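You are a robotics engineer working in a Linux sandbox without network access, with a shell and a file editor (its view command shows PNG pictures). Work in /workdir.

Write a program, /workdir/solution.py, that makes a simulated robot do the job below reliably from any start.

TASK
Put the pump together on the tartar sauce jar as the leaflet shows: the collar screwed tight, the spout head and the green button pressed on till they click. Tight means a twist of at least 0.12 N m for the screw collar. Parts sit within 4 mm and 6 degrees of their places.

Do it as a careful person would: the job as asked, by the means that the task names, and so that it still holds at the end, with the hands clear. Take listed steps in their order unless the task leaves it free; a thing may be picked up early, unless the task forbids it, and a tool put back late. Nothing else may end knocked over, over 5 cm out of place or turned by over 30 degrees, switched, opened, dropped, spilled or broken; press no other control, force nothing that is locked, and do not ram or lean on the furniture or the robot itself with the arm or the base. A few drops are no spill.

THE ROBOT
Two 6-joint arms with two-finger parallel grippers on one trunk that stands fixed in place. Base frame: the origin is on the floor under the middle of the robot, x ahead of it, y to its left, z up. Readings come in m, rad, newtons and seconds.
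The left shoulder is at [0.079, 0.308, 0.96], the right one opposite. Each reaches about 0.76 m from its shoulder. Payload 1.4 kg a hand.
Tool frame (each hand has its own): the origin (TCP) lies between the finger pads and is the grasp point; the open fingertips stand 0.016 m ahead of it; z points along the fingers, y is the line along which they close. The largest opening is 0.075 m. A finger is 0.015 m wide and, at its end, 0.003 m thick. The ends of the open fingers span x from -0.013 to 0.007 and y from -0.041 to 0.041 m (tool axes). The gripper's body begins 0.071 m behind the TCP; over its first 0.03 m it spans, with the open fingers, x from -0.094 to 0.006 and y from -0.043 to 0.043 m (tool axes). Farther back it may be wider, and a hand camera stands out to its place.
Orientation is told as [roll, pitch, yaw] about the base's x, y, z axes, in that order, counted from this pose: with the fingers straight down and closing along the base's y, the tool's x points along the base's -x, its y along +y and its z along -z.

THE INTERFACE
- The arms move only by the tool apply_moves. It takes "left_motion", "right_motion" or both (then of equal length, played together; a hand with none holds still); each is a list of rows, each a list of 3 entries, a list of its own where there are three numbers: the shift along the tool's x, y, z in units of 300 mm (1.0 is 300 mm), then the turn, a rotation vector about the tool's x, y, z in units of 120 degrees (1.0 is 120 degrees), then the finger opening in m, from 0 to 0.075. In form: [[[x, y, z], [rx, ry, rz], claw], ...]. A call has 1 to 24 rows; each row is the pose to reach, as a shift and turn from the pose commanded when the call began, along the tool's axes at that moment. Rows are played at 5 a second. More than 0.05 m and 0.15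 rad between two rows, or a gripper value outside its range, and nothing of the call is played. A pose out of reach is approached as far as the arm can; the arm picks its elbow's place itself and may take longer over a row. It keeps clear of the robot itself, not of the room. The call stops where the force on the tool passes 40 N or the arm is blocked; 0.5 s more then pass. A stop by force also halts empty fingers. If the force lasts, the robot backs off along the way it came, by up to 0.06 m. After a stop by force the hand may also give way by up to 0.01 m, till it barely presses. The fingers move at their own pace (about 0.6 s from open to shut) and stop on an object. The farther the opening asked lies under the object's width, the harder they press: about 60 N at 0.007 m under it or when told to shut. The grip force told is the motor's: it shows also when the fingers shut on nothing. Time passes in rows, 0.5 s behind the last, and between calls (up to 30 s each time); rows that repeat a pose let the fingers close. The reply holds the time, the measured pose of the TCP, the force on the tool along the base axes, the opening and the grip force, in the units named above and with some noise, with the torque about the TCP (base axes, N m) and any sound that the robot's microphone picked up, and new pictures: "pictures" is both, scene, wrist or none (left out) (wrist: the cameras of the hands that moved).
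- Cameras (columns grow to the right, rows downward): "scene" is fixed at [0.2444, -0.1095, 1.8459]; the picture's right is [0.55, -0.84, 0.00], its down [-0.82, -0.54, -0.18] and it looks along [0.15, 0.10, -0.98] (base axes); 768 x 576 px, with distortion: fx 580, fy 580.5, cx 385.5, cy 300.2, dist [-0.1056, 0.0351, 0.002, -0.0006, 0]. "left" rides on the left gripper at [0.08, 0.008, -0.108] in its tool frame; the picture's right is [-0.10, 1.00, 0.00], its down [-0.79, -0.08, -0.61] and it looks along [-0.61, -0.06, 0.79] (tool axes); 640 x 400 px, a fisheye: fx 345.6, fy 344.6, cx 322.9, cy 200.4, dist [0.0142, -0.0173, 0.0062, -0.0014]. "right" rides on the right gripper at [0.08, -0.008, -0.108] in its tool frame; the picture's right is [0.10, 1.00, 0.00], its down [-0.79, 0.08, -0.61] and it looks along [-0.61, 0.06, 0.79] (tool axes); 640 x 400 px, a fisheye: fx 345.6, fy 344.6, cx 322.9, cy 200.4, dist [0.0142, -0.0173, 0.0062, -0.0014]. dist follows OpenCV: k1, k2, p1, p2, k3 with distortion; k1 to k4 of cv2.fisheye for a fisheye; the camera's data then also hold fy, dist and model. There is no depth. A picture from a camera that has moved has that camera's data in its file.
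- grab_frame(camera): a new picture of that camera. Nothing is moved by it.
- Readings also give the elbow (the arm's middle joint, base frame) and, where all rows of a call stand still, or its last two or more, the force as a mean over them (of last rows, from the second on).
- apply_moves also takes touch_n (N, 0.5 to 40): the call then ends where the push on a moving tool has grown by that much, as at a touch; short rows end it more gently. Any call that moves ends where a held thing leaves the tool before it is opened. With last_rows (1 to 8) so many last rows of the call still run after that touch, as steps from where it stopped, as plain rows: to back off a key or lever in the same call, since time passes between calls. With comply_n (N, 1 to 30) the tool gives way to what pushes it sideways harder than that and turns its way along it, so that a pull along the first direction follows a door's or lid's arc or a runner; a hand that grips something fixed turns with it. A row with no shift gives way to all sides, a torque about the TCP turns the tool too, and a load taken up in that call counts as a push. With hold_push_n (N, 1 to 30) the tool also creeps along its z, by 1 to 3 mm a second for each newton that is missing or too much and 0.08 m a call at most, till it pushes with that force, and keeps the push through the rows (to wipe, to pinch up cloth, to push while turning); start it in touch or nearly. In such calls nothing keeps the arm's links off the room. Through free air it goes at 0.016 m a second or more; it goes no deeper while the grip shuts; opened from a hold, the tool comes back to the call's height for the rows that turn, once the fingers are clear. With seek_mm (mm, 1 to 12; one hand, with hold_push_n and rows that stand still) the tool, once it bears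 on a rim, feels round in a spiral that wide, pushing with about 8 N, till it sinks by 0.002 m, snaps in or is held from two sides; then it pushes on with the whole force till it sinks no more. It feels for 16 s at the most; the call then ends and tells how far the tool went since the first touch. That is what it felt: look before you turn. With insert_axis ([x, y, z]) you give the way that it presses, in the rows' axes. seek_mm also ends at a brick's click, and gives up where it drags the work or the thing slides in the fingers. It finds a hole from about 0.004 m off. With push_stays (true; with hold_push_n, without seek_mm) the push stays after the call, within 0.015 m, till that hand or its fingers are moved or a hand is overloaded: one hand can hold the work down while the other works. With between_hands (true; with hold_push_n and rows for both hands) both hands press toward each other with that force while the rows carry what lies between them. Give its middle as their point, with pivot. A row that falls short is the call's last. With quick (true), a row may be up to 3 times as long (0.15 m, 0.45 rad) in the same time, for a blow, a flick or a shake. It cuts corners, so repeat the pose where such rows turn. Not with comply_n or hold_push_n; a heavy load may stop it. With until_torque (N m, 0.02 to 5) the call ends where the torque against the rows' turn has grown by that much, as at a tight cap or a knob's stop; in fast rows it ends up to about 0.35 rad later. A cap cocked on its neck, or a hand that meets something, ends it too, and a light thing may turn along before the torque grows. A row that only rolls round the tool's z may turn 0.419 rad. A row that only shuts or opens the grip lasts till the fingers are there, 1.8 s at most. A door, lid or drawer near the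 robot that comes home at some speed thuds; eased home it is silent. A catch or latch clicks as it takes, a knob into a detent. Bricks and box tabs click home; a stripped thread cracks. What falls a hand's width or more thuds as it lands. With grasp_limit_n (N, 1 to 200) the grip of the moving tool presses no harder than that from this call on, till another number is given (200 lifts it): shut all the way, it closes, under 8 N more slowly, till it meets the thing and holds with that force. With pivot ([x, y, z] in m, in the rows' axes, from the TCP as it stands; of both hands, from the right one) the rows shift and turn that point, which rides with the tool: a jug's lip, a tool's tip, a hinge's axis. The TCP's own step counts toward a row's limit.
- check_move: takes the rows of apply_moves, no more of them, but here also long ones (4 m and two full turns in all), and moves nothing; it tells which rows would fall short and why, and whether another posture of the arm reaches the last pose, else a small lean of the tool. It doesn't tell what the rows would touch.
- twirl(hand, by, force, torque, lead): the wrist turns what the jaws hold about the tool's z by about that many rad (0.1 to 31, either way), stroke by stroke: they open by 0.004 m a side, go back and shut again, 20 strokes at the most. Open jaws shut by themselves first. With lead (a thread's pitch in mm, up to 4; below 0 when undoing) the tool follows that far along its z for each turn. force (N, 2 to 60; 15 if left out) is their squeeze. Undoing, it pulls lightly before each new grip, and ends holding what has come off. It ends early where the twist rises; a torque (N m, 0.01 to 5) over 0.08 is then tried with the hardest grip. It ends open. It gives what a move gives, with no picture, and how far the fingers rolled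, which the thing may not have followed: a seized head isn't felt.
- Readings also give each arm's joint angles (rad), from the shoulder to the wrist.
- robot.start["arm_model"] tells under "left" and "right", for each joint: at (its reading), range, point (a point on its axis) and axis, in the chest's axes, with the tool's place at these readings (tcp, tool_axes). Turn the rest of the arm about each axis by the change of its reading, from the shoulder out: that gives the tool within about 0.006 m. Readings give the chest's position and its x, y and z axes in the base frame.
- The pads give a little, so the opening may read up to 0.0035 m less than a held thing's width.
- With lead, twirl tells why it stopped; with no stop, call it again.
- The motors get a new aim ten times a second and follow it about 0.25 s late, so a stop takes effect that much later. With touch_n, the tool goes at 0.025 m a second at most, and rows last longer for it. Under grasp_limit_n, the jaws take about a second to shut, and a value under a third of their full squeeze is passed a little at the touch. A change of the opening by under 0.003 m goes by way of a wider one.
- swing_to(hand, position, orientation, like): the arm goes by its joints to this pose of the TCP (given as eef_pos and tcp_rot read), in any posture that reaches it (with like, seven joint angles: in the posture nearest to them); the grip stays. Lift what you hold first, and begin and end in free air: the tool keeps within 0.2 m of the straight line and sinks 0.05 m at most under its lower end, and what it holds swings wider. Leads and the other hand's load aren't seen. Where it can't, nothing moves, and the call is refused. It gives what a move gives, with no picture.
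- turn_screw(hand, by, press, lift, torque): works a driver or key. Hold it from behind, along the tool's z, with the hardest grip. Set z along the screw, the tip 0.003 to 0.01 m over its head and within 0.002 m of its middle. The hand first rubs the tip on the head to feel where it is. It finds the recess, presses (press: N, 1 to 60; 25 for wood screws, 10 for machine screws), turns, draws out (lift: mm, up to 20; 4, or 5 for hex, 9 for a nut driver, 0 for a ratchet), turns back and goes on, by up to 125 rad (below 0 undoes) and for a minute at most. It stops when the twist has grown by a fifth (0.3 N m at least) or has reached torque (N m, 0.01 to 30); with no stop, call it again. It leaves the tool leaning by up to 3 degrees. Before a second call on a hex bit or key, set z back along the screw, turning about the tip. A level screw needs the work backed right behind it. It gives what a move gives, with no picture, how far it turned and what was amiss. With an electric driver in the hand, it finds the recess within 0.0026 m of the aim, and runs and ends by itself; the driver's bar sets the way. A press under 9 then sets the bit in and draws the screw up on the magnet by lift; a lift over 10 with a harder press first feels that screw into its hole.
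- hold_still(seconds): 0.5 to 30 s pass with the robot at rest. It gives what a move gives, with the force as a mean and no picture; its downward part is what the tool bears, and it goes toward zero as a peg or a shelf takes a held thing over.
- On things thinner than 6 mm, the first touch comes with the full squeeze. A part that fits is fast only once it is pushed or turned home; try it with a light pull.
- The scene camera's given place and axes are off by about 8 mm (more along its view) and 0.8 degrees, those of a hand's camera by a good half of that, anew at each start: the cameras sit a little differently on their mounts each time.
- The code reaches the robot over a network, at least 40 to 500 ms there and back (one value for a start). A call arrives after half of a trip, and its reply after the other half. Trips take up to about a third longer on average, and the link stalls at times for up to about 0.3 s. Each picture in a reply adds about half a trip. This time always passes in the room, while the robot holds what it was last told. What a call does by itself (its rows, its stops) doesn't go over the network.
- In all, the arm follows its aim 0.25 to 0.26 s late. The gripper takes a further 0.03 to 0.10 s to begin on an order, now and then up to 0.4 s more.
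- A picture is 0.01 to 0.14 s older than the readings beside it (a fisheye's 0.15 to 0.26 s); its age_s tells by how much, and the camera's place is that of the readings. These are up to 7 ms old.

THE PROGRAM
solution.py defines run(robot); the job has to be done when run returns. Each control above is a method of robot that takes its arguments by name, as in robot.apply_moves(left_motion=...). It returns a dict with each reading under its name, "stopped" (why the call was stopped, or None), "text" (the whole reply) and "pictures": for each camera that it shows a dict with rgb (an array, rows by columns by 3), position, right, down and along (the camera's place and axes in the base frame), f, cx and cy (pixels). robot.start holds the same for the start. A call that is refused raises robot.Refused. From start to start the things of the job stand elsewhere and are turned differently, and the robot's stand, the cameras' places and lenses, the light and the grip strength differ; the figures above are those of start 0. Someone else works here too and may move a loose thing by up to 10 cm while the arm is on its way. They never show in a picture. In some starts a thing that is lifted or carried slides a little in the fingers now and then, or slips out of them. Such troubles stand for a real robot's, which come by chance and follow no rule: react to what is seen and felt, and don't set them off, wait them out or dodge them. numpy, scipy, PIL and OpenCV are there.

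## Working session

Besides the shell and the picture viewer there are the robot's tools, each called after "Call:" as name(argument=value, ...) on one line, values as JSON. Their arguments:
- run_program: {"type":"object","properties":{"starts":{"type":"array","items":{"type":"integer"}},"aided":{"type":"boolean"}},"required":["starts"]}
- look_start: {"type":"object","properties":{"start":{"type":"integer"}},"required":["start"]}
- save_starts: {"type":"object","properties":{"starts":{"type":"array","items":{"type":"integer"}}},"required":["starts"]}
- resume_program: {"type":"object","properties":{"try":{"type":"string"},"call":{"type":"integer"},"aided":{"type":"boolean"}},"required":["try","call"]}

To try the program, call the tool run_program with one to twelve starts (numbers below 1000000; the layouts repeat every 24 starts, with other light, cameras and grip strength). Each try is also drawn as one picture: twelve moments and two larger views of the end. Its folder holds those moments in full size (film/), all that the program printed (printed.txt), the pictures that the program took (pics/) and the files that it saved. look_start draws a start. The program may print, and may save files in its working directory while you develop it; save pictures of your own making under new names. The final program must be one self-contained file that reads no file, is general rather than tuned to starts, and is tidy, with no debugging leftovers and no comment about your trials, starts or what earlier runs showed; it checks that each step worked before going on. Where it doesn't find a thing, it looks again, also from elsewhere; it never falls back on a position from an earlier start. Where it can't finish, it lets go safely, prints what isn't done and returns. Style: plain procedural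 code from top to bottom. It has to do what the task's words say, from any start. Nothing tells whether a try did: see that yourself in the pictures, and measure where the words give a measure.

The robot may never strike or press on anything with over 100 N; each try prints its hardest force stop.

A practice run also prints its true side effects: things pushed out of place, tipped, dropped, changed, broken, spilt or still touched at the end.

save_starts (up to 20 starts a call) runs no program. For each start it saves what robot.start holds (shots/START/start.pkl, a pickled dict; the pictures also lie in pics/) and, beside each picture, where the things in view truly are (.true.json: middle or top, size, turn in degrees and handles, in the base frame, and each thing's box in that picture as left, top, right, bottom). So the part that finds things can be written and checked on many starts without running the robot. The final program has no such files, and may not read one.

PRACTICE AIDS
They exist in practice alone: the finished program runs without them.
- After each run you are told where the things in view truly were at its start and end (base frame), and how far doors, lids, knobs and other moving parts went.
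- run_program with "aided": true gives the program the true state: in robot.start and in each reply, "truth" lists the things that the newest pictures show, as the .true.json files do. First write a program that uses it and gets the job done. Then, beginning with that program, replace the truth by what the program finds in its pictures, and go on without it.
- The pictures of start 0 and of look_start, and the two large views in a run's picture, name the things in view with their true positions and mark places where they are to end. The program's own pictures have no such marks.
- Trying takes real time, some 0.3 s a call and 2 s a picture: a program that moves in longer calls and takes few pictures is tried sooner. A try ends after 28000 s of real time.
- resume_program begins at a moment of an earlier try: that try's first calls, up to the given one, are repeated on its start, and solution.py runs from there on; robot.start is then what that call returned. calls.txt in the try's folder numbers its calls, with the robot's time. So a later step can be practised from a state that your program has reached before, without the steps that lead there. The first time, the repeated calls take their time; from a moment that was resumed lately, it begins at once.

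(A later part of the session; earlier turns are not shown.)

```bash
cd /workdir; cat src/25_shapes.py src/40_move.py
```

```text
# ---------------------------------------------------------------- shapes

def solid(low, high, radius, bore=0, half=(0, 0), at=(0, 0, 0), lean=0.0, ball=False):
    """A prism along z, sizes in mm: a rectangle of the half sizes with a rim of the radius round it.

    It is kept as the planes that bound it, and as points and directions along its edges.
    """
    low, high, radius, bore, half = low / 1000, high / 1000, radius / 1000, bore / 1000, np.array([*half, 0]) / 1000
    pose = np.array(at) / 1000, turn([0, lean, 0])
    normals = np.vstack([heading(np.arange(16) * np.pi / 8), UP, -UP])
    bounds = np.r_[np.abs(normals[:16]) @ half + radius, high, -low]
    if ball:
        normals[:16] = unit(normals[:16] + UP * np.tile([.5, -.5], 8)[:, None])
        bounds = radius * (.88 + normals[:, 2])
    rings = [] if ball else [(low, radius, half), (high, radius, half)] + ([(high, bore, half)] if bore else [])
    points, along = [np.zeros((0, 3))], [np.zeros((0, 3))]
    for height, size, core in rings:
        outward = heading((np.arange(181) + .5) * np.pi / 90)
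        ring = np.sign(outward) * core + outward * size + UP * height
        length = np.r_[0, np.cumsum(norm(np.diff(ring, axis=0)))]
        count = int(np.clip(length[-1] / .005, 12, 48))
        marks = (np.arange(count) + .5) * length[-1] / count
        here, ahead = (np.stack([np.interp(marks + step, length, ring[:, k]) for k in range(3)], 1) for step in (-2e-4, 2e-4))
        points.append((here + ahead) / 2)
        along.append(unit(ahead - here))
    normals = normals @ pose[1].T
    return dict(low=low, high=high, radius=radius, half=half, pose=pose, ball=ball, planes=np.c_[normals, bounds + normals @ pose[0]],
                middle=pose[0] + pose[1] @ UP * (low + high) / 2, size=np.hypot(norm(half) + radius, (high - low) / 2),
                points=pose[0] + np.vstack(points) @ pose[1].T, along=np.vstack(along) @ pose[1].T)


def block(corners):
    """A convex solid through its corners."""
    planes = np.unique(np.round(ConvexHull(corners).equations, 6), axis=0) * [1, 1, 1, -1]
    return dict(planes=np.resize(planes, (18, 4)), middle=corners.mean(0), size=norm(corners - corners.mean(0)).max(), corners=corners)


SHAPES = {
    "jar": [solid(0, 8, 5, half=(58, 58)), solid(8, 124, 5.5, bore=3, half=(46.3, 46.3))],
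    "lid": [solid(7, 10, .5, half=(55, 55)), solid(10, 34.3, 21, bore=16.5), solid(0, 7, 1, half=(46.5, 46.5))],
    "barrel": [solid(5, 120, 15.5), solid(120, 123, 21), solid(123, 134, 15.7, bore=12.7)],
    "ball": [solid(0, 14, 7, ball=True)],
    "spring": [solid(.8, 69.6, 10.8)],
    "plunger": [solid(0, 19.6, 11.2), solid(19.6, 104.3, 5.7)],
    "collar": [solid(.5, 30.5, 26.4, bore=6.6)],
    "ring": [solid(.6, 10.6, 13, bore=6.5)],
    "spout": [solid(0, 29.5, 14.8), solid(29.5, 38.5, 4.8), solid(15, 79, 5.5, at=(0, 0, 22), lean=-1.6), solid(1, 15.5, 5.5, at=(-82.5, 0, 0))],
    "button": [solid(1, 12, 18.7)],
    "pump board": [solid(0, 8, 12, half=(123, 98)), solid(8, 30, 20.5, bore=16.5, at=(-75, 65, 0)), solid(8, 30, 6, at=(-75, -5, 0)), solid(8, 18, 6, at=(-75, -68, 0))],
    "spout board": [solid(0, 8, 12, half=(123, 98)), solid(8, 18, 15.5, at=(80, 65, 0)), solid(8, 19, 5.3, at=(-5, -55, 0))],
    "leaflet": [solid(0, 330, 1, half=(60, 200), at=(55, 0, -27), lean=.46)],
}
# A finger's outline in the tool's axes, with y counted outward from its pad.
FINGER_OUTLINE = np.array([[-32.7, .9, -15], [-6.5, 0, 15.3], [5.2, 0, 16], [6.2, 2.4, 16], [6, 7.4, -11], [6.2, 20, -42]]) / 1000
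FINGER_BLOCKS = [[block(np.array([[x, y * side, z] for z, rear, thick in levels for x in (rear, 6.3) for y in (0, thick)]) / 1000)
                  for levels in ([(16, -7, 2.5), (-11, -30, 7.5)], [(-11, -30, 7.5), (-45, -58, 22)], [(-45, -58, 22), (-70, -94, 25)])]
                 for side in (-1, 1)]
HAND_BLOCKS = [block(np.array([[x, y, z] for x in xs for y in (-width, width) for z in zs]) / 1000)
               for xs, width, zs in (((-94, 7), 46, (-66, -100)), ((-80, -8), 36, (-100, -200)))]


def finger_shift(gap, side):
    return np.array([0, side * gap / 2, 0])


def hand_solids(pose, gap):
    """The hand's blocks, each with its pose."""
    fingers = [(part, (pose[0] + pose[1] @ finger_shift(gap, side), pose[1])) for side, parts in zip((-1, 1), FINGER_BLOCKS) for part in parts]
    return fingers + [(part, pose) for part in HAND_BLOCKS]


def middle_of(thing):
    return thing["pose"][0] + thing["pose"][1] @ SHAPES[thing["kind"]][0]["middle"]


def thing_solids(things):
    return [(part, thing["pose"]) for thing in things for part in SHAPES[thing["kind"]]]


def placed(solids):
    """The planes, middles and sizes of solids in the base frame."""
    planes, middles = np.zeros((len(solids), 18, 4), np.float32), np.zeros((len(solids), 3))
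    for k, (part, (position, axes)) in enumerate(solids):
        normals = part["planes"][:, :3] @ axes.T
        planes[k], middles[k] = np.c_[normals, part["planes"][:, 3] + normals @ position], position + axes @ part["middle"]
    return planes, middles, np.array([part["size"] for part, _ in solids])


def hidden(eye, points, blockers, shrink=.0008):
    """Which points can't be seen from the eye for the placed solids."""
    planes, middles, sizes = blockers
    rays = (points - eye).astype(np.float32)
    ahead = np.clip((middles - eye) @ rays.T / (rays * rays).sum(1), 0, 1)
    solids, lines = np.nonzero(norm(eye + ahead[..., None] * rays - middles[:, None]) < sizes[:, None])
    room = (planes[..., 3] - shrink - planes[..., :3] @ eye.astype(np.float32))[solids]
    pace = apply(planes[solids, :, :3], rays[lines]) + 1e-12
    enter, leave = np.where(pace < 0, room / pace, 0).max(1), np.where(pace > 0, room / pace, 1).min(1)
    return np.bincount(lines, enter < np.minimum(leave, 1), len(points)) > 0


def edges(thing, eye):
    """Points along a thing's edges and its outline as seen from the eye, and their directions."""
    position, axes = thing["pose"]
    points, along = [], []
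    for part in SHAPES[thing["kind"]]:
        origin, turned = part["pose"]
        seen_from = ((eye - position) @ axes - origin) @ turned
        if part["ball"]:
            # A mirror ball shows the table in its lower part; what stands out is the line where the table's image ends.
            spokes = unit(unit(seen_from - part["middle"]) + unit(heading(np.arange(21) * np.pi / 10) - UP * .1) @ axes)
            points.append(part["middle"] + unit(spokes[1:] + spokes[:-1]) * part["radius"])
            along.append(unit(spokes[1:] - spokes[:-1]))
            continue
        points.append(part["points"])
        along.append(part["along"])
        heights = np.linspace(part["low"], part["high"], 2 * min(int((part["high"] - part["low"]) / .004), 14) + 1)[1::2]
        for side in (-1, 1):
            corner = np.zeros(3)
            for _ in range(2):
                x, y, _ = seen_from - corner
                outward = heading(np.arctan2(y, x) + side * np.arccos(part["radius"] / max(np.hypot(x, y), part["radius"])))
                corner = np.sign(outward) * part["half"]
            points.append(origin + (corner + outward * part["radius"] + heights[:, None] * UP) @ turned.T)
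            along.append(np.tile(turned[:, 2], (len(heights), 1)))
    return position + np.vstack(points) @ axes.T, np.vstack(along) @ axes.T


# ---------------------------------------------------------------- moving among things

def skin(part, spacing, radius):
    """Balls (x, y, z, radius) that cover one of the hand's blocks."""
    corners = part["corners"].reshape(2, 2, 2, 3)
    counts = [int(norm(np.diff(corners, axis=k)).max() / spacing) + 2 for k in range(3)]
    grid = np.einsum("ai,bj,ck,ijkd->abcd", *(np.linspace([1, 0], [0, 1], count) for count in counts), corners)
    outside = np.ones(counts, bool)
    outside[1:-1, 1:-1, 1:-1] = False
    return np.c_[grid[outside], np.full(outside.sum(), radius)]


FINGER_SKINS = [np.vstack([skin(parts[0], .01, 0), skin(parts[1], .016, .001), skin(parts[2], .02, .003)]) for parts in FINGER_BLOCKS]
HAND_SKIN = np.vstack([skin(HAND_BLOCKS[0], .02, .005), skin(HAND_BLOCKS[1], .03, .01), np.linspace([-.01, 0, -.135, .018], [.088, 0, -.116, .026], 6)])


def arm_balls(arm, q, gap, load=None):
    """Middles and radii of balls that cover the arm at joint angles q, with the thing that it carries."""
    balls = [HAND_SKIN] + [balls + [0, side * gap / 2, 0, 0] for side, balls in zip((-1, 1), FINGER_SKINS)]
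    if load:
        balls.append(np.pad(edges(dict(load, pose=load["grasp"]), np.array([1.0, 0, 0]))[0], ((0, 0), (0, 1))))
    balls, (position, axes), joints = np.vstack(balls), true_pose(arm, q), chain(arm, q)[2]
    links = np.concatenate([np.linspace(joints[..., j, :], joints[..., j + 1, :], count, axis=-2) for j, count in ((1, 5), (2, 6), (3, 3))], -2)
    return np.concatenate([position[..., None, :] + balls[:, :3] @ back(axes), links], -2), np.r_[balls[:, 3], np.full(links.shape[-2], .055)]


def distance(things, points, sideways=0.0, within=.06):
    """How far points are from the things, as far as that is within the limit; sideways widens the things."""
    flat = points.reshape(-1, 3).astype(np.float32)
    far = np.full(len(flat), within, np.float32)
    for thing in things:
        parts, (position, axes) = SHAPES[thing["kind"]], thing["pose"]
        size = max(norm(part["middle"] - parts[0]["middle"]) + part["size"] for part in parts) + within
        offsets = flat - (position + axes @ parts[0]["middle"]).astype(np.float32)
        near = np.flatnonzero(np.einsum("ij,ij->i", offsets, offsets) < size ** 2)
        for part in parts if len(near) else []:
            origin, turned = compose(thing["pose"], part["pose"])
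            local = (flat[near] - origin) @ turned
            out = np.hypot(*np.maximum(np.abs(local[:, :2]) - part["half"][:2], 0).T) - part["radius"] - sideways
            over = np.maximum(part["low"] - local[:, 2], local[:, 2] - part["high"])
            far[near] = np.minimum(far[near], np.where((out > 0) & (over > 0), np.hypot(out, over), np.maximum(out, over)))
    return far.reshape(points.shape[:-1])


def room(things, balls, others=None, table=TABLE):
    """How much room balls have to the table, to the things and to other balls."""
    points, radii = balls
    far = np.minimum(points[..., 2] - table, distance(things, points, .002, .09))
    some = (np.arange(len(radii)) % 3 == 0) | (radii > .015)
    for group in (others[1] > others[1].max() - .02, others[1] <= others[1].max() - .02) if others else ():
        apart, nearest = cKDTree(others[0][..., group, :].reshape(-1, 3)).query(points[..., some, :], distance_upper_bound=.2)
        far[..., some] = np.minimum(far[..., some], apart - others[1][group][nearest % group.sum()] - .015)
    return (far - radii).min(-1)


def other_arm(world, arm):
    return world["arms"]["right" if arm["side"] > 0 else "left"]


def present_balls(arm):
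    return arm_balls(arm, arm["q"], arm["gap"], arm["held"])


def lying(world, *but):
    """The known things that no hand holds."""
    held = [arm["held"] for arm in world["arms"].values()]
    return [thing for thing in world["things"] if not any(thing is other for other in held + list(but))]


def named(world, kind):
    return next(thing for thing in world["things"] if thing["kind"] == kind)


def forget(world, *things):
    world["things"] = [thing for thing in world["things"] if not any(thing is other for other in things)]


def lose(thing, words):
    thing["lost"] = True
    raise Setback(words)


def check_hold(arm):
    """Raises a setback if what the hand carried has left its fingers."""
    if arm["held"] and arm["gap"] < arm["held"]["least gap"]:
        thing, arm["held"] = arm["held"], None
        lose(thing, f"the {thing['kind']} slipped out of the fingers")


def go_along(world, arm, path, free=True, **options):
    reply = follow(world, {arm["name"]: path + path[-1:]}, free, **options)
    check_hold(arm)
    if reply["stopped"] and free:
        raise Setback(f"the {arm['name']} arm was stopped: {reply['stopped']}")
    return reply


def go_straight(world, arm, goal, step=.012, free=True, **options):
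    return go_along(world, arm, tool_line(arm, goal, step), free, **options)


def dip(world, arm, drop):
    """Lowers the hand by the shoulder alone, so that friction keeps the other joints where they are."""
    step = np.eye(6)[1] * -drop / chain(arm, arm["q"])[1][2, 1]
    return go_along(world, arm, list(np.linspace(arm["q"], arm["q"] + step, int(abs(drop) / .004) + 2)[1:]), free=False)


def find_way(world, arm, goal):
    """The shortest of some ways to the joint angles that keeps clear of everything, and the room that it has to spare."""
    things, others, gap = lying(world), present_balls(other_arm(world, arm)), max(arm["gap"], arm["opening"])
    ends, picker = np.array([arm["q"], goal]), np.random.default_rng(1)
    end_room, end_places = room(things, arm_balls(arm, ends, gap, arm["held"]), others), true_pose(arm, ends)[0]
    vias = []
    for q, outward in zip(ends, heading(-arm["side"] * ends[:, 0])):
        shifts = np.array([rise * UP - draw * outward for rise, draw in ((.05, 0), (.1, .03), (.16, .07), (.02, .08), (.08, .16), (.22, .15))])
        position, axes = true_pose(arm, q)
        high = np.array([q[0], -.1, 1.5, .9, 1.57, q[5]])
        vias.append([q, *solve(arm, (position + shifts, axes), q)[0], (q + high) / 2, high])
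    ways = [np.array([ends[0], first, second, ends[1]]) for first in vias[0] for second in vias[1]]
    ways.sort(key=lambda way: np.abs(np.diff(way, axis=0) * [1.5, 1.5, 1.2, .7, .6, .4]).max(1).sum() + .1 * np.diff(way, axis=0).any(1).sum())
    best = -np.inf, None
    for count in range(len(ways) + 60):
        way = ways[count] if count < len(ways) else best[1] + picker.normal(size=(4, 6)) * [[0], [.15], [.15], [0]]
        way[1:3] = np.clip(way[1:3], np.minimum(arm["range"][:, 0] + .05, ends.min(0)), np.maximum(arm["range"][:, 1] - .05, ends.max(0)))
        path = [q for first, second in zip(way, way[1:]) if (first != second).any() for q in joint_line(arm, first, second)] or [goal]
        steps = np.vstack([path, (np.array(path[1:] + path[-1:]) + path) / 2])
        away = norm(true_pose(arm, steps)[0][:, None] - end_places)
        need = np.minimum((end_room - .002 + .2 * away).min(1), .025)
        spare = (room(things, arm_balls(arm, steps, gap, arm["held"]), others) - need).min()
        best = max(best, (spare, way, path), key=lambda found: found[0])
        if spare >= 0:
            break
    note("travel", arm["name"], count, "spare", best[0], "ends", end_room * 1e3, "rows", len(best[2]))  #DBG
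    return best[2], best[0]


def travel(world, arm, goal, then=None):
    """Takes the arm to the joint angles. Where it is to go on to those of then, the other arm makes way if need be."""
    other = other_arm(world, arm)
    if then is not None and (room([], arm_balls(arm, np.array([goal, then]), WIDE, arm["held"]), present_balls(other), -np.inf) < .025).any():
        park(world, other)
    path, spare = find_way(world, arm, goal)
    if spare < 0 and then is not None and not parked(other):
        park(world, other)
        path, spare = find_way(world, arm, goal)
    if spare < -.012:
        raise Setback(f"no free way for the {arm['name']} arm")
    arm["fix"] = SAME
    go_along(world, arm, path)


def rest_angles(arm):
    return solve(arm, (np.array([.2, .5 * arm["side"], 1.0]), tool_axes(.3 * arm["side"], .1)))[0]


def parked(arm):
    return np.abs(arm["q"] - rest_angles(arm)).max() < .1


def park(world, arm):
    if not parked(arm):
        travel(world, arm, rest_angles(arm))


def strain(q):
    """How awkward postures are: near full stretch or near the ends of the wrist's travel."""
    near_ends = [(.95 - q[..., 2]) / .4, (q[..., 2] - 2.5) / .3, (np.abs(q[..., 3]) - 1.3) / .2, (np.abs(q[..., 5]) - 1.6) / .3,
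                 (np.abs(q[..., 0]) - .8) / .3]
    return sum(np.maximum(excess, 0) ** 2 for excess in near_ends) + (q[..., 4] - 1.57) ** 2 + .5 * (np.abs(q[..., 5]) - .9) ** 2


def ease(arm, poses, rises, gap, things, others=None):
    """What it costs the arm to bring the tool down to each of the poses through the rises; infinite where it can't."""
    position, axes = poses[0].reshape(-1, 3), poses[1].reshape(-1, 3, 3)
    cost, left, q = np.zeros(len(position)), np.flatnonzero(axes[:, 2, 2] < .2), None
    for rise in rises:
        if len(left):
            q, reached = solve(arm, (position[left] + rise * UP, axes[left]), q)
            left, q = left[reached], q[reached]
        if len(left):
            free = room(things, arm_balls(arm, q, gap), others)
            cost[left] = np.maximum(cost[left], strain(q) + (np.maximum(min(rise * .7, .015) - free, 0) / .006) ** 2)
            left, q = left[free > -.0005], q[free > -.0005]
    cost[np.setdiff1d(np.arange(len(cost)), left)] = np.inf
    return cost.reshape(poses[0].shape[:-1])


def look(world, *arms):
    """Placed views from the cameras of these arms, which stand still for it."""
    pictures = command(world, {arm["name"]: [arm["aim"]] for arm in arms}, pictures="wrist")["pictures"]
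    for arm in arms:
        check_hold(arm)
    views = [new_view(world, arm["name"], pictures[arm["name"]]) for arm in arms]
    expected = [expected_pose(world, view) for view in views]  #DBG
    register(world, views, .015)
    for view, was in zip(views, expected):  #DBG
        view["truth"] = world["reply"].get("truth")  #DBG
        world.setdefault("shots", []).append(view)  #DBG
        note("  look", view["name"], len(world["shots"]) - 1, "ties", view["ties"], pose_error(view["pose"], was) * 1e3, "t", view["t"])  #DBG
    return views


def adopt(world, views):
    """Takes the cameras' places in fitted views for where the hands truly are."""
    for view in views:
        arm = world["arms"][view["name"]]
        arm["fix"] = compose(arm["fix"], compose(invert(tool_pose(arm)), compose(view["pose"], invert(arm["camera"]))))


def watch(world, arm, target, facing=None, drop=.0, slopes=(.2, .35, .5, .7, .95), distances=(.21, .24, .28, .34)):
    """Brings the arm's camera to look at a point, toward the heading facing or else across the other camera's line of sight.

    It leaves the other hand room to go down by drop.
    """
    azimuth, slope, far = (a.ravel() for a in np.meshgrid(np.arange(-2.4, 2.41, .2), slopes, distances))
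    lines, other = heading(azimuth) * np.cos(slope)[:, None] - UP * np.sin(slope)[:, None], other_arm(world, arm)
    axes = tool_axes(azimuth, 1.15 - slope)
    poses, cost = (target - lines * far[:, None] - axes @ arm["camera"][0], axes), 8 * far + np.abs(slope - slopes[0])
    points, radii = present_balls(other)
    cost -= .4 * (norm(poses[0] - tool_pose(arm)[0]) < .02)
    if facing is None:
        cost += 3 * (heading(azimuth) @ unit((target - compose(tool_pose(other), other["camera"])[0]) * [1, 1, 0])) ** 2
    else:
        cost -= 4 * np.cos(azimuth - facing)
    cost += ease(arm, raised(poses, -.02), [.02], WIDE, lying(world), (np.stack([points, points - UP * drop / 2, points - UP * drop]), radii + world["elbow room"]))
    blockers = placed(thing_solids([thing for thing in lying(world) if distance([thing], target) > .02]))
    for k in np.argsort(cost)[:min(30, np.isfinite(cost).sum())]:
        if not hidden(target - lines[k] * far[k], target[None], blockers)[0]:
            note("watch", arm["name"], azimuth[k], slope[k], far[k], cost[k])  #DBG
            arm["opening"] = WIDE
            if norm(poses[0][k] - tool_pose(arm)[0]) > .02 or arm["gap"] < WIDE - .005:
                travel(world, arm, solve(arm, (poses[0][k], poses[1][k]))[0])
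            return True
    return False
```

```bash
cd /workdir; cat src/60_act.py src/50_plan.py src/55_search.py
```

```text
# ---------------------------------------------------------------- taking and setting down

def set_fingers(world, arm, opening, **options):
    arm["opening"] = opening
    return command(world, {arm["name"]: [arm["aim"]] * 2}, **options)


def view_slack(views):
    """How far off the views may be: little where the table's grain holds them."""
    return [freedom(*[.0006] * 3, *[.002] * 3) * (1 if view["ties"] >= 20 else 4) for view in views]


def grasp_freedom(arm):
    """How a held part may have shifted and turned between the pads."""
    thing, (position, axes) = arm["held"], tool_pose(arm)
    return freedom(.003, .001, .003, .015, .06, .06 if thing["kind"] in UNROUND else .015, axes=axes, about=position + axes @ PINCH - thing["pose"][0])


def sight(world, arm, thing, looseness):
    """Fits a thing to a new view from the hand, and the view to the things round it."""
    views, others = look(world, arm), lying(world, thing)
    near = [norm(middle_of(other) - thing["pose"][0]) < .35 and other["kind"] not in ("leaflet", "ball") and not other.get("lost") for other in others]
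    anchors = [dict(other) for other, close in zip(others, near) if close and views[0]["ties"] < 40]
    before = thing["pose"], views[0]["pose"]  #DBG
    fit([thing] + anchors, [looseness] + [np.zeros((6, 0))] * len(anchors), views, [other for other, close in zip(others, near) if not close or not anchors],
        .008, view_slack(views))
    adopt(world, views)
    note("sight", thing["kind"], arm["name"], "score", thing["score"], thing["seen"], "moved", pose_error(thing["pose"], before[0]) * 1e3, "view", pose_error(views[0]["pose"], before[1]) * 1e3, [(t["kind"], round(float(t["score"]), 2), int(t["seen"])) for t in anchors if t["seen"] > 5])  #DBG
    views[0]["fitted"] = [dict(t) for t in world["things"]]  #DBG
    tell(world, thing["kind"])  #DBG


def over(arm, goal, drop):
    """The tool's pose from which a dip by drop ends at goal."""
    way = chain(arm, arm["q"])[1][:, 1]
    return nudge(goal, way * drop / way[2])


def hover(world, arm, goal, rise):
    low = solve(arm, goal)[0]
    travel(world, arm, solve(arm, raised(goal, rise), low)[0], low)


def draw_up(world, arm, least):
    """Raises the hand by at least so much, and on till it and what it holds are clear."""
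    rises = np.arange(least, .18, .01)
    q, reached = solve(arm, raised(tool_pose(arm), rises), arm["q"])
    clear = room(lying(world), arm_balls(arm, q, arm["gap"], arm["held"])) > .003
    go_straight(world, arm, raised(tool_pose(arm), rises[(clear | ~reached).argmax()]), .006, free=False)


def reach_for(world, arm, thing, grip, opening):
    """Brings the open fingers round a thing, after a look whether it is still there."""
    kind, before = thing["kind"], thing["pose"]
    arm["opening"], shift, lean = opening, .004 if kind == "ball" else .0015, .03 if lean_of(before[1]) > .03 else .003
    hover(world, arm, compose(before, grip), lift_height(thing))
    sight(world, arm, thing, freedom(shift, shift, lean / 30, lean, lean, .02 * (kind in UNROUND), about=middle_of(thing) - before[0]))
    if thing["score"] < LEAST_SCORE or norm(thing["pose"][0] - before[0]) > 3 * shift + .001:
        lose(thing, f"the {kind} isn't where it was")
    goal = compose(thing["pose"], grip)
    go_straight(world, arm, over(arm, goal, .008), .008)
    if GRIPS.get(kind, [1])[0] < .002:
        settle(world, arm, over(arm, goal, .006), PINCH, (.002, .003, .04, .08), 4)
        dip(world, arm, tool_pose(arm)[0][2] - goal[0][2] + .003)
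    else:
        settle(world, arm, raised(goal, .001), PINCH, (.002, .002, .04, .05), 4)
    note("reached", kind, pose_error(tool_pose(arm), goal) * 1e3, "F", arm["force"])  #DBG


def take(world, arm, thing, grip):
    """Grips a part and lifts it clear."""
    kind, (height, width, _) = thing["kind"], GRIPS[thing["kind"]]
    roomy = room(lying(world, thing), arm_balls(arm, solve(arm, raised(compose(thing["pose"], grip), .003))[0], width + .026)) > 0
    opening = min(width + (.024 if roomy else .014), WIDE)
    reach_for(world, arm, thing, grip, opening)
    set_fingers(world, arm, 0, grasp_limit_n=30)
    note("gripped", kind, arm["gap"], pose_error(tool_pose(arm), compose(thing["pose"], grip)) * 1e3, "F", arm["force"])  #DBG
    if not .65 * width < arm["gap"] < width + .003:
        set_fingers(world, arm, opening)
        lose(thing, f"the fingers missed the {kind}")
    position, axes = compose(invert(tool_pose(arm)), thing["pose"])
    middle, axes = spot((position, axes), height + .007) * [1, 0, 1], turn(np.cross(axes[:, 2], unit(axes[:, 2] * [1, 0, 1]))) @ axes
    arm["held"] = thing
    thing.update({"grasp": (middle - axes[:, 2] * (height + .007), axes), "least gap": min(arm["gap"], .03 if kind == "barrel" else 1) - .004})
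    go_straight(world, arm, raised(tool_pose(arm), .015), .004, free=False)
    draw_up(world, arm, lift_height(thing) - .015)


def hold_pose(arm, place):
    """The tool's pose that brings what it holds to the place."""
    return compose(place, invert(arm["held"]["grasp"]))


def let_go(world, arm):
    """Opens the fingers a little and draws the hand up."""
    thing, arm["held"] = arm["held"], None
    set_fingers(world, arm, min(arm["gap"] + .016, WIDE))
    draw_up(world, arm, lift_height(thing))


def set_down(world, arm, place):
    """Stands what the hand holds at the place."""
    thing = arm["held"]
    place = plan_place(world, arm, place, .04)
    hover(world, arm, hold_pose(arm, place), .04)
    sight(world, arm, thing, grasp_freedom(arm) * (thing["kind"] != "ball"))
    thing["grasp"] = compose(invert(tool_pose(arm)), thing["pose"])
    goal = hold_pose(arm, place)
    go_straight(world, arm, over(arm, goal, .009), .008)
    settle(world, arm, over(arm, goal, .006), thing["grasp"][0], (.004, .003, .025, .1), 4)
    dip(world, arm, thing["pose"][0][2] - place[0][2] + .003)
    note("set down", thing["kind"], pose_error(thing["pose"], place) * 1e3, arm["force"])  #DBG
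    thing["pose"] = np.r_[thing["pose"][0][:2], place[0][2]], turn(yaw_of(thing["pose"][1]) * UP)
    let_go(world, arm)


def put_aside(world, arm):
    """Stands what the hand holds at the nearest free spot that it can reach."""
    thing = arm["held"]
    for position in free_spots(thing, lying(world), [arm], 20):
        for yaw in (0, 1.5, 3, 4.5) if thing["kind"] == "spout" else (0,):
            place = position, turn((yaw_of(thing["pose"][1]) + yaw) * UP)
            if fits_in(thing, place, lying(world)) and best_turn(world, arm, place, .04) is not None:
                return set_down(world, arm, place)
    raise Setback(f"no place to put the {thing['kind']} down")

# ---------------------------------------------------------------- planning grips

PINCH = np.array([-.001, 0, .010])
YAWS, TILTS = np.meshgrid(np.arange(24) * np.pi / 12, np.radians([-60, -45, -30, -15, 0, 8, 16, 23, 30, 36, 42, 55, 70]), indexing="ij")
# For each part: how high up it the fingertips reach, its width there, and the turn after which it looks the same.
GRIPS = {"lid": (.014, .042, np.pi / 2), "barrel": (.1245, .042, 0), "ball": (.001, .014, 0), "spring": (.050, .022, 0), "plunger": (.080, .0114, 0),
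         "collar": (.008, .053, 0), "ring": (.0012, .026, 0), "spout": (.011, .0296, 2 * np.pi), "button": (.0015, .0374, 0)}
AWKWARD = 6.0
JAR_REACH = .45


def grips(kind):
    """The tool's poses in a part's own frame at which it may be gripped, by yaw and tilt."""
    axes = tool_axes(YAWS, TILTS)
    height = GRIPS[kind][0] + .006 * np.cos(TILTS) + .007 * np.abs(np.sin(TILTS))
    return UP * height[..., None] - axes @ PINCH, axes


def grip_costs(kind):
    """What speaks against each grip on the part itself; the spout's tube has to lie between the fingers."""
    crosswise = np.abs(np.sin(YAWS)) * (kind == "spout")
    return 2 * (TILTS - .15) ** 2 + np.where(crosswise < np.where(np.cos(YAWS) > 0, .55, .3), 2 * crosswise, np.inf)


def same_turns(kind):
    """The turns about its axis that leave a part looking the same, in steps of the grips' yaw."""
    return np.arange(0, 24, round(GRIPS[kind][2] * 12 / np.pi) or 1)


def lift_height(thing):
    """How far a hand is raised to be clear of the thing that it would grip."""
    return .055 if thing["kind"] in ("spring", "plunger", "lid", "collar", "spout") else .045


def pick_costs(arm, thing, things):
    kind, poses = thing["kind"], compose(thing["pose"], grips(thing["kind"]))
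    cost = grip_costs(kind) + 40 * poses[1][..., 2, 1] ** 2
    if norm(thing["pose"][0][:2] - arm["points"][0][:2]) > .76:
        return cost + np.inf
    usable = cost < AWKWARD
    cost[usable] += ease(arm, (poses[0][usable], poses[1][usable]), (0, .015, lift_height(thing)), min(GRIPS[kind][1] + .014, WIDE), things + [thing])
    return np.where(usable, cost, np.inf)


def place_costs(arm, kind, place, rise, things):
    """The cost of each grip for setting a part down at the place, turned as suits it best."""
    cost = ease(arm, compose(place, grips(kind)), (0, rise / 2, rise), GRIPS[kind][1] + .008, things)
    return np.min([np.roll(cost, -steps, 0) for steps in same_turns(kind)], 0)


def best_grip(world, kind, costs):
    """The least of the costs, which are given for each arm, with its arm and grip."""
    index, yaw, tilt = np.unravel_index(np.argmin(costs), np.shape(costs))
    note("grip", kind, np.min(costs, (1, 2)), np.degrees([YAWS[yaw, tilt], TILTS[yaw, tilt]]))  #DBG
    return np.min(costs), list(world["arms"].values())[index], tuple(part[yaw, tilt] for part in grips(kind))


def best_turn(world, arm, place, rise):
    """The place, turned as suits the arm best for setting down what it holds; None if no turn will do."""
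    thing = arm["held"]
    axes = place[1] @ turn(np.multiply.outer(same_turns(thing["kind"]) * np.pi / 12, UP))
    poses = compose((np.broadcast_to(place[0], axes.shape[:-1]), axes), invert(thing["grasp"]))
    for lift in (.002, .006, .012):
        cost = ease(arm, raised(poses, lift), (0, rise / 2 - lift, rise - lift), arm["gap"] + .008, lying(world))
        if np.isfinite(cost.min()):
            return place[0], axes[cost.argmin()]


def plan_place(world, arm, place, rise):
    place = best_turn(world, arm, place, rise)
    if place is None:
        raise Setback(f"the {arm['held']['kind']} can't be brought to its place as it is held")
    return place


def fits_in(thing, place, things):
    return distance(things, edges(dict(thing, pose=raised(place, .004)), UP * 9)[0]).min() > .002


def free_spots(thing, things, arms, count=8):
    """Places on the table or a board where a thing could stand with room for the fingers, the handiest for the arms first."""
    foot = norm(edges(dict(thing, pose=SAME), UP)[0][:, :2]).max()
    spots = GRID[::3, ::3].reshape(-1, 3)
    floors = floor_height(things, spots[:, None] + heading(np.arange(12) * np.pi / 6) * (foot + .008))
    spots = spots * [1, 1, 0] + UP * floors[:, :1]
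    near = np.min([distance([other], np.c_[spots[:, :2], np.full(len(spots), TABLE + height)], within=.2) - foot - margin for other in things
                   for height, margin in ((.0135, .02), (.06, .05)) if "board" not in other["kind"]], 0)
    for board in [other for other in things if "board" in other["kind"]]:
        for part in SHAPES[board["kind"]][1:]:
            near = np.minimum(near, norm((spots - compose(board["pose"], part["pose"])[0])[:, :2]) - part["radius"] - foot - .02)
    reach = np.max([np.abs(norm(spots[:, :2] - arm["points"][0][:2]) - .39) for arm in arms], 0)
    cost = norm(spots - thing["pose"][0]) + 4 * np.maximum(reach - .08, 0) - 3 * np.minimum(near, .025)
    cost[(near < 0) | (np.ptp(floors, axis=1) > 0) | (spots[:, 0] - foot < .285)] = np.inf
    chosen = []
    while len(chosen) < count and np.isfinite(cost.min()):
        chosen.append(spots[cost.argmin()])
        cost[norm(spots - chosen[-1]) < .07] = np.inf
    return chosen


def plan_shift(world, thing, picks, things, onward=(0, 0)):
    """The cost, arm, grip and place for standing a thing elsewhere, from where it is easy to take on at the onward costs."""
    kind, arms, best = thing["kind"], list(world["arms"].values()), (np.inf, None, None, None)
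    first = np.min(picks, (1, 2)).argmin()
    last = (np.min(onward, (1, 2)) + (np.arange(2) != first)).argmin() if np.ndim(onward) > 1 else first
    for count, position in enumerate(free_spots(thing, things, [arms[first], arms[last]])):
        there = [ease(arm, compose((position, np.eye(3)), grips(kind)), (0, .02, .045), min(GRIPS[kind][1] + .014, WIDE), things) for arm in arms]
        for steps in range(24):
            turned = np.roll(there, -steps, 1)
            cost = np.min(turned + picks) + min(np.min(own + grip_costs(kind) + later) for own, later in zip(turned, onward)) + .3 * count
            place = position, turn(UP * steps * np.pi / 12)
            if cost < best[0] and fits_in(thing, place, things):
                best = cost, turned + picks, place
        if best[0] < 3 + .5 * count:
            break
    return (best[0], *best_grip(world, kind, best[1])[1:], best[2]) if np.isfinite(best[0]) else best


# ---------------------------------------------------------------- looking again

SEARCH_SPOTS = [(.42, .25), (.42, -.25), (.45, 0), (.6, .15), (.6, -.15), (.42, .45), (.42, -.45)]


def pump(world):
    """The jar and what sits on it."""
    return [thing for thing in world["things"] if thing["kind"] == "jar" or thing.get("seated")]


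def carry(things, before, after):
    """Moves things along with one that went from before to after."""
    for thing in things:
        thing["pose"] = compose(compose(after, invert(before)), thing["pose"])


def views_of(world, target):
    """Views of a point from above: some from each empty hand that can get near, and the scene camera's."""
    views = []
    for arm in sorted(world["arms"].values(), key=parked):
        toward = np.arctan2(*(target - arm["points"][0])[1::-1])
        for aside in () if arm["held"] else (-.9, .9):
            before = arm["q"]
            if watch(world, arm, target, toward + aside, slopes=(.9, .7, 1.1), distances=(.26, .3, .36)) and (aside < 0 or norm(arm["q"] - before) > .1):
                views += look(world, arm)
        park(world, arm)
    views.append(new_view(world, "scene", world["robot"].grab_frame(camera="scene")["pictures"]["scene"]))
    register(world, views[-1:], .015)
    return views


def find_pump(world, views):
    """Finds the jar anew by the lid that sits on it. Tells whether it did."""
    parts, jar, lid = pump(world), named(world, "jar"), named(world, "lid")
    forget(world, *parts)
    found = not find(world, ["lid"], views, lid["pose"][0][2] - TABLE)
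    if found:
        position, axes = world["things"].pop()["pose"]
        turned = wrap(yaw_of(axes) - yaw_of(lid["pose"][1]), np.pi / 2)
        carry(parts, lid["pose"], (np.r_[position[:2], lid["pose"][0][2]], turn(turned * UP) @ lid["pose"][1]))
        jar.update(lost=False, print=[[], [], [], []])
    world["things"] += parts
    return found


def locate(world, kind):
    """A thing of the kind that isn't set in yet. If it is lost it is looked for, first where it was and then all over the table."""
    known = sorted([thing for thing in world["things"] if thing["kind"] == kind and not thing.get("seated")], key=lambda thing: not thing.get("lost"))
    if known and not known[0].get("lost"):
        return known[0]
    views, covered = [], kind == "jar" and len(pump(world)) > 1
    for x, y in [thing["pose"][0][:2] for thing in known[:1]] + SEARCH_SPOTS:
        views += views_of(world, np.array([x, y, TABLE + (.17 if kind == "jar" else .05)]))
        if not covered:
            forget(world, *known[:1])
        if find_pump(world, views) if covered else not find(world, [kind], views):
            read_label(world, views)
            return named(world, "jar") if covered else world["things"][-1]
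    raise Setback(f"the {kind} can't be found")
```

```bash
cd /workdir; cat src/65_jar.py src/35_fit.py; cat dev/dbg.py dev/t_job.py dev/build.sh
```

```text
# ---------------------------------------------------------------- bringing the jar within reach

def outline(jar, positions):
    """Points round the jar's foot, with the jar at each of the positions."""
    return positions[..., None, :] + (SHAPES["jar"][0]["points"][:48] + UP * .004) @ jar["pose"][1].T


def in_the_way(jar, goals, things, margin):
    """For each goal, which of the things the jar would come too near to on its way there."""
    ways = np.linspace(jar["pose"][0], goals, 9, axis=1)
    gone, found = norm(ways - jar["pose"][0]), []
    for thing in things:
        far = np.min([distance([thing], outline(jar, ways) * [1, 1, 0] + UP * height, within=.04) for height in (TABLE + .004, middle_of(thing)[2])], (0, 3))
        inside = distance([dict(jar, pose=(np.zeros(3), jar["pose"][1]))], middle_of(thing) - ways) < 0
        found.append((inside | (far < np.minimum(far[:, :1] - .002 + .12 * gone, margin))).any(1))
    return np.array(found).T


def jar_goal(world, jar):
    """The place between the boards that is best for working on the jar, counting the parts that have to make way."""
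    goals = np.vstack([jar["pose"][0], GRID[24:70:3, 100:200:3].reshape(-1, 3)])
    near, far = np.sort([norm(goals[:, :2] - arm["points"][0][:2]) for arm in world["arms"].values()], 0)
    cost = 60 * np.maximum(near - JAR_REACH, 0) + 20 * np.maximum(far - .52, 0) + 3 * norm(goals - goals[0]) + (norm(goals - goals[0]) > 0)
    kept = np.argsort(cost)[:250]
    things = [thing for thing in lying(world, jar) if thing["kind"] != "leaflet"]
    weights = [20 if "board" in thing["kind"] else 1.2 if thing["kind"] in ("ball", "spring", "lid") else .7 for thing in things]
    cost = cost[kept] + sum(in_the_way(jar, goals[kept], things, margin) @ weights * share for margin, share in ((.012, .9), (.025, .1)))
    note("jar goal", goals[kept[cost.argmin()]], "from", goals[0], cost.min(), near[kept[cost.argmin()]], far[kept[cost.argmin()]])  #DBG
    return goals[kept[cost.argmin()]]


def clear_way(world, jar, goal):
    """Stands the parts elsewhere that lie in the jar's way or lean on it."""
    ghosts = [dict(jar, pose=(position, jar["pose"][1])) for position in np.linspace(jar["pose"][0], goal, 4)[1:]]
    for _ in range(10):
        parts = [thing for thing in lying(world, jar) if thing["kind"] in GRIPS]
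        parts = [thing for thing, blocks in zip(parts, in_the_way(jar, goal[None], parts, .012)[0])
                 if blocks or lean_of(thing["pose"][1]) > .4 and distance([jar], edges(thing, UP)[0]).min() < .004]
        if not parts:
            return
        picks = [[pick_costs(arm, thing, lying(world, thing)) for arm in world["arms"].values()] for thing in parts]
        thing, picks = min(zip(parts, picks), key=lambda pair: np.min(pair[1]))
        cost, arm, grip, place = plan_shift(world, thing, picks, lying(world, thing) + ghosts)
        if arm is None:
            raise Setback(f"the {thing['kind']} can't be taken out of the jar's way")
        note("CLEAR", thing["kind"], cost, thing["pose"][0], place[0])  #DBG
        take(world, arm, thing, grip)
        set_down(world, arm, place)


def wall_grips():
    """The tool's poses in the jar's own frame at which it pinches the middle of a wall, above the sauce."""
    yaw, tilt, side = (a.ravel() for a in np.meshgrid(np.arange(4) * np.pi / 2, np.radians([10, 20, 30, 38, 46, 54]), [-1, 1]))
    axes = tool_axes(yaw, tilt)
    return heading(yaw + side * np.pi / 2) * .0505 + UP * (.105 + .006 * np.cos(tilt) + .007 * np.sin(tilt))[:, None] - axes @ PINCH, axes


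def drag(world, jar, goal):
    """Draws the jar over the table by one of its walls."""
    arms, things, grips = list(world["arms"].values()), lying(world, jar), wall_grips()
    costs = sum(np.array([ease(arm, compose((position, jar["pose"][1]), grips), (0, .045), .03, things + [dict(jar, pose=(position - UP * .03, jar["pose"][1]))])
                          for arm in arms]) for position in np.linspace(jar["pose"][0], goal, 3))
    if not np.isfinite(costs.min()):
        raise Setback("the jar is out of reach")
    index, k = np.unravel_index(costs.argmin(), costs.shape)
    arm = arms[index]
    note("DRAG", arm["name"], k, costs.min(1), jar["pose"][0], goal)  #DBG
    reach_for(world, arm, jar, (grips[0][k], grips[1][k]), .03)
    set_fingers(world, arm, 0, grasp_limit_n=60)
    start = tool_pose(arm)
    grasp, end, pull = compose(invert(start), jar["pose"]), start[0] + goal - jar["pose"][0], np.zeros(6)
    for _ in range(20):
        rest = end - tool_pose(arm)[0]
        if norm(rest[:2]) < .008:
            break
        step = rest * min(1, .03 / norm(rest))
        q = solve(arm, (tool_pose(arm)[0] + step * [1, 1, 0] + rest * UP, start[1]), arm["q"])[0]
        stopped = command(world, {arm["name"]: list(np.linspace(arm["aim"], q + pull, 5)[1:])})["stopped"]
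        pull = .9 * (arm["aim"] - arm["q"])
        note("  drag", rest * 1e3, pose_error(tool_pose(arm), (end, start[1])) * 1e3, "F", arm["force"], arm["gap"])  #DBG
        if stopped or norm(arm["force"][:2]) > 28:
            break
    command(world, {arm["name"]: list(np.linspace(arm["aim"], arm["q"], 4)[1:])})
    position, axes = compose(tool_pose(arm), grasp)
    jar["pose"] = np.r_[position[:2], TABLE], turn(yaw_of(axes) * UP)
    set_fingers(world, arm, .03)
    go_straight(world, arm, raised(tool_pose(arm), .05), .008, free=False)
    sight(world, arm, jar, freedom(.005, .005, .0003, .001, .001, .06))
    if jar["score"] < LEAST_SCORE:
        lose(jar, "the jar isn't where it was drawn to")


def bring_jar(world):
    """Has the jar stand free where both arms can work on it."""
    for _ in range(3):
        jar = locate(world, "jar")
        goal = jar_goal(world, jar)
        clear_way(world, jar, goal)
        if norm(goal - jar["pose"][0]) < .015:
            return
        drag(world, jar, goal)

# ---------------------------------------------------------------- fitting shapes to pictures

def freedom(*spreads, axes=np.eye(3), about=np.zeros(3)):
    """Shifts along and turns about the axes, the turns round a point that far from the thing's origin."""
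    columns = np.kron(np.eye(2), axes) * spreads
    columns[:3] += np.cross(about, columns[3:].T).T
    return columns


def in_sight(view, points, blockers):
    """The pixels of points, and which of them show in the picture."""
    pixels, size = project(view, points), view["rgb"].shape[1::-1]
    inside = (pixels > 3).all(1) & (pixels < np.subtract(size, 4)).all(1) & ((points - view["pose"][0]) @ view["pose"][1][:, 2] > 0)
    inside[inside] = sample(view["clear"], pixels[inside]) > 0
    inside[inside] = ~hidden(view["pose"][0], points[inside], blockers)
    return pixels, inside


def coil_picture(view, thing):
    """The picture with the gaps between a spring's coils filled in."""
    pitch = .007 * view["f"] / norm(thing["pose"][0] - view["pose"][0])
    key = "coils", int(pitch / 2) * 2 + 3
    if key not in view:
        grey = cv2.GaussianBlur(np.log(view["rgb"].astype(np.float32) + 20), (0, 0), .6)
        disc = cv2.getStructuringElement(cv2.MORPH_ELLIPSE, (5, 5))
        wires = np.maximum(cv2.morphologyEx(grey, cv2.MORPH_BLACKHAT, disc), cv2.morphologyEx(grey, cv2.MORPH_TOPHAT, disc)).max(-1)
        disc = cv2.getStructuringElement(cv2.MORPH_ELLIPSE, (key[1], key[1]))
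        filled = cv2.GaussianBlur(cv2.morphologyEx(np.clip(wires, .05, .25), cv2.MORPH_CLOSE, disc), (0, 0), 1)
        view[key] = np.dstack([(filled * 800).astype(np.uint8)] * 3)
    return view[key]


def trace(view, thing, others, reach):
    """Looks for edges across those of a thing, as far as reach. Gives the places and the strengths of the best
    few at each point, in pixels, and how the thing's edges and the camera move them."""
    eye = view["pose"][0]
    points, along = edges(thing, eye)
    pixels, shown = in_sight(view, points, placed(thing_solids([thing] + others) + view["solids"]))
    points, along, pixels = points[shown], along[shown], pixels[shown]
    moves = (project(view, points + np.eye(3)[:, None] * 1e-4) - pixels) / 1e-4
    tangents = unit(np.einsum("kij,ik->ij", moves, along))
    normals = tangents[:, ::-1] * [1, -1]
    scale = view["f"] / norm(thing["pose"][0] + thing["pose"][1] @ SHAPES[thing["kind"]][0]["middle"] - eye)
    count = int(2 * min(reach * scale + 4, 40))
    offsets = np.arange(-count, count + 1) / 2
    across = pixels[:, None, None] + offsets[:, None, None] * normals[:, None, None] + np.array([-1.5, 0, 1.5])[:, None] * tangents[:, None, None]
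    image = coil_picture(view, thing) if thing["kind"] == "spring" else view["rgb"]
    values = np.log(sample(image, np.clip(across, 0, np.subtract(image.shape[1::-1], 1))).astype(np.float32) + 20)
    level = values.mean(2)
    rise = np.maximum(norm(level[:, 4:] - level[:, :-4]) - .4 * norm(values[:, 2:-2, 2] - values[:, 2:-2, 0]), 0)
    before, here, after = rise[:, :-2], rise[:, 1:-1], rise[:, 2:]
    peaks = np.where((here > before) & (here >= after), here, 0)
    best = np.argsort(-peaks / (1 + (offsets[3:-3] / count) ** 2), 1)[:, :2 + count // 7]
    before, here, after, peaks = (np.take_along_axis(a, best, 1) for a in (before, here, after, peaks))
    places = offsets[3:-3][best] + np.clip(.25 * (after - before) / np.maximum(2 * here - before - after, 1e-6), -.25, .25)
    shifts = np.einsum("kij,ij->ik", moves, normals)
    return dict(places=places, strengths=peaks ** 2 / (peaks ** 2 + .02), scale=np.full(len(points), scale), span=np.full(len(points), count - 2.0),
                slopes=np.hstack([shifts, np.cross(points - thing["pose"][0], shifts)]),
                camera_slopes=-np.hstack([shifts, np.cross(points - eye, shifts)]), pixels=pixels)


def agreement(found, shifts, blur):
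    """How well each found edge agrees with the thing's edges, shifted by so many pixels."""
    width = np.hypot(found["scale"] * blur, .9)[:, None]
    return found["strengths"] * np.exp(-.5 * ((found["places"] - shifts[..., None]) / width) ** 2), width[:, 0]


def fit(things, freedoms, views, others, search=0.0, slack=None):
    """Moves the things till their edges lie on those in the views.

    Each thing's freedom has for its columns the shifts and turns that it may well have; slack has the same for each view.
    With search it first tries places as far off as that. Each thing's "score" then tells how well it fits, from 0 to 1.
    """
    bodies, freedoms = things + (views if slack else []), freedoms + (slack or [])
    ends = np.cumsum([0] + [freedom.shape[1] for freedom in freedoms])
    moved, picker = np.zeros(ends[-1]), np.random.default_rng(0)
    for reach, blurs in ([(search, (.002, .0015))] if search else []) + [(.003, (.001, .0007, .0004)), (.001, (.0004, .0002, 0))]:
        traces = []
        for i, thing in enumerate(things):
            for k, view in enumerate(views):
                found = trace(view, thing, others + things[:i] + things[i + 1:], reach)
                found["rows"], found["owner"] = np.zeros((len(found["scale"]), ends[-1])), np.full(len(found["scale"]), i)
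                found["rows"][:, ends[i]:ends[i + 1]] = found["slopes"] @ freedoms[i]
                if slack:
                    j = len(things) + k
                    found["rows"][:, ends[j]:ends[j + 1]] = found["camera_slopes"] @ freedoms[j]
                for key in ("places", "strengths"):
                    found[key] = np.pad(found[key], ((0, 0), (0, 13 - found[key].shape[1])))
                traces.append(found)
        found = {key: np.concatenate([part[key] for part in traces]) for key in traces[0]}
        used = max(np.count_nonzero(found["strengths"].any(0)), 1)
        found.update(places=found["places"][:, :used], strengths=found["strengths"][:, :used])
        step, rows = np.zeros(ends[-1]), found["rows"]
        for i in [i for i in [*range(len(things), len(bodies)), *range(len(things))] if reach == search and freedoms[i].any()]:
            own = np.flatnonzero(rows[:, ends[i]:ends[i + 1]].any(1))
            own = {key: value[own[::len(own) // 250 + 1]] for key, value in found.items()}
            for width, blur in ((1.0, search / 5), (.4, search / 8), (.15, search / 12)):
                tries = np.tile(step, (300, 1))
                tries[1:, ends[i]:ends[i + 1]] += picker.normal(size=(299, ends[i + 1] - ends[i])) * width
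                step = tries[np.argmax(agreement(own, tries @ own["rows"].T, blur)[0].max(-1).sum(-1) - .5 * (tries ** 2).sum(1))]
        for blur in np.repeat(blurs, 3):
            shares, width = agreement(found, rows @ step, blur)
            shares = shares ** 2 / (shares.sum(1, keepdims=True) + .1)
            weights = shares.sum(1) / width ** 2
            matrix = rows.T * weights @ rows + np.eye(ends[-1])
            step = np.linalg.solve(matrix, rows.T @ ((shares * found["places"]).sum(1) / width ** 2) - moved)
        moved += step
        for i, body in enumerate(bodies):
            body["pose"] = nudge(body["pose"], freedoms[i] @ step[ends[i]:ends[i + 1]])
    hits = agreement(found, rows @ step, .0002)[0].max(1) - np.minimum(found["strengths"].sum(1) / found["span"], .5)
    doubt = np.linalg.inv(matrix)
    for i, thing in enumerate(things):
        own, block = found["owner"] == i, slice(ends[i], ends[i + 1])
        thing.update(score=hits[own].sum() / (own.sum() + 10), seen=own.sum(), doubt=freedoms[i] @ doubt[block, block] @ freedoms[i].T)


import time as _time, pickle as _pickle, os as _os
np.set_printoptions(suppress=True, precision=2, linewidth=200)
_LOG = None
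def note(*a):
    global _LOG
    if _os.environ.get("NOTE_STDOUT"):
        print(*[round(float(x), 4) if isinstance(x, (float, np.floating)) else x for x in a]); return
    if _LOG is None: _LOG = open("notes.txt", "a")
    print(*[round(float(x), 4) if isinstance(x, (float, np.floating)) else x for x in a], file=_LOG, flush=True)
def dump(name, thing):
    _pickle.dump(thing, open(name + ".pkl", "wb"))
def bare(world):
    return {k: v for k, v in world.items() if k not in ("robot", "reply")}
def resume(robot, path):
    got = _pickle.load(open("/workdir/runs/" + path + ".pkl", "rb"))
    world = got[0] if isinstance(got, tuple) else got
    world["robot"] = Counted(robot, world.get("n", 0))
    for a in world["arms"].values(): a.setdefault("fix", SAME)
    world.setdefault("elbow room", .028)
    take_readings(world, robot.start)
    return world
import signal as _signal
def _late(*a): raise TimeoutError("watchdog")
def watchdog(real=1200, cpu=300):
    _signal.signal(_signal.SIGALRM, _late); _signal.alarm(real)
    _signal.signal(_signal.SIGPROF, _late); _signal.setitimer(_signal.ITIMER_PROF, cpu)
if "/runs/" in _os.getcwd(): watchdog()

CALL_LIMIT = [420]
class Counted:
    def __init__(s, robot, n=0): s._r, s.n, s.start, s.Refused = robot, n, robot.start, robot.Refused
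    def __getattr__(s, k):
        f = getattr(s._r, k)
        def g(**a):
            s.n += 1
            if s.n > CALL_LIMIT[0]: raise TimeoutError("too many calls")
            r = f(**a)
            if "/runs/" in _os.getcwd():
                known = ("left_", "right_", "chest ", "t:", "truth")
                extra = [l for l in r.get("text", "").split("\n") if l.strip() and not l.startswith(known)]
                with open("texts.txt", "a") as out: print(s.n, k, r.get("t"), {x: y for x, y in a.items() if "motion" not in x and k != "swing_to"}, [len(y) for x, y in a.items() if "motion" in x], " | ".join(extra)[:400], file=out)
            return r
        return g
def checkpoint(world, tag):
    n = getattr(world["robot"], "n", 0)
    note("CHECKPOINT", tag, "call", n, "t", world["reply"]["t"], "cpu", _time.process_time())
    if "/runs/" in _os.getcwd(): dump(f"cp{n}_{tag}", dict({k: v for k, v in bare(world).items() if k not in ("shots", "log", "views")}, n=n))
def dump_shots(world):
    keep = ("rgb", "pose", "name", "f", "fy", "cx", "cy", "dist", "model", "arms", "q", "play", "gap", "truth", "fitted", "ties", "t", "given", "aim")
    dump("shots", dict(bare(world), views=None, shots=[{k: v[k] for k in keep if k in v} for v in world.get("shots", [])]))
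KIND={'steel sauce jar':'jar','square jar lid':'lid','pump barrel':'barrel','valve ball':'ball','pump spring':'spring','pump plunger':'plunger','portion ring':'ring','screw collar':'collar','spout head':'spout','push button':'button','grey pump board':'pump board','grey spout board':'spout board'}
def tell(world, *kinds):
    r = world["reply"]
    if r.get("truth"): note("   truth", [(KIND[t["name"]], t["centre"], t["foot_top_z"], t["tilt"], t["yaw"]) for t in r.get("truth", []) if t["name"] in KIND and (KIND[t["name"]] in kinds or not kinds and t["centre"][2] > .79)])

def heard(reply):
    text = reply.get("text", "")
    lines = [l for l in text.split("\n") if any(w in l.lower() for w in ("click", "sound", "thud", "crack", "heard", "microphone"))]
    if lines: note("HEARD", reply["t"], lines)
ORDER = ["lid", "barrel", "ball", "spring", "plunger", "collar", "ring", "ring", "spout", "button"]
ATTEMPTS = 3
def job(world, order=ORDER):
    if len(order) == len(ORDER): persist(world, bring_jar); checkpoint(world, "jar")
    for kind in order:
        persist(world, mount, kind); checkpoint(world, kind + "_done")
        if kind == "collar":
            persist(world, tighten); checkpoint(world, "tight")
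            collar = named(world, "collar"); arm = [a for a in world["arms"].values() if not parked(a)][0]
            check_seat(world, arm, collar, .007)
            park(world, arm); swing(world, arm, rest_angles(arm)); checkpoint(world, "tight_done")
    for arm in world["arms"].values(): park(world, arm)
def run(robot):
    watchdog(3000, 1000)
    world = new_world(Counted(robot))
    try:
        look_over(world); checkpoint(world, "survey")
        job(world)
    except (Setback, TimeoutError) as trouble:
        print("NOT DONE", trouble)
    finally:
        dump_shots(world)
#!/bin/bash
# usage: build.sh [test file]   (dev build: core + debug helpers + optional test main)
cd /workdir; cat src/*.py dev/dbg.py > dev/core.py; cat dev/core.py "$@" > solution.py; python3 -m py_compile solution.py
```

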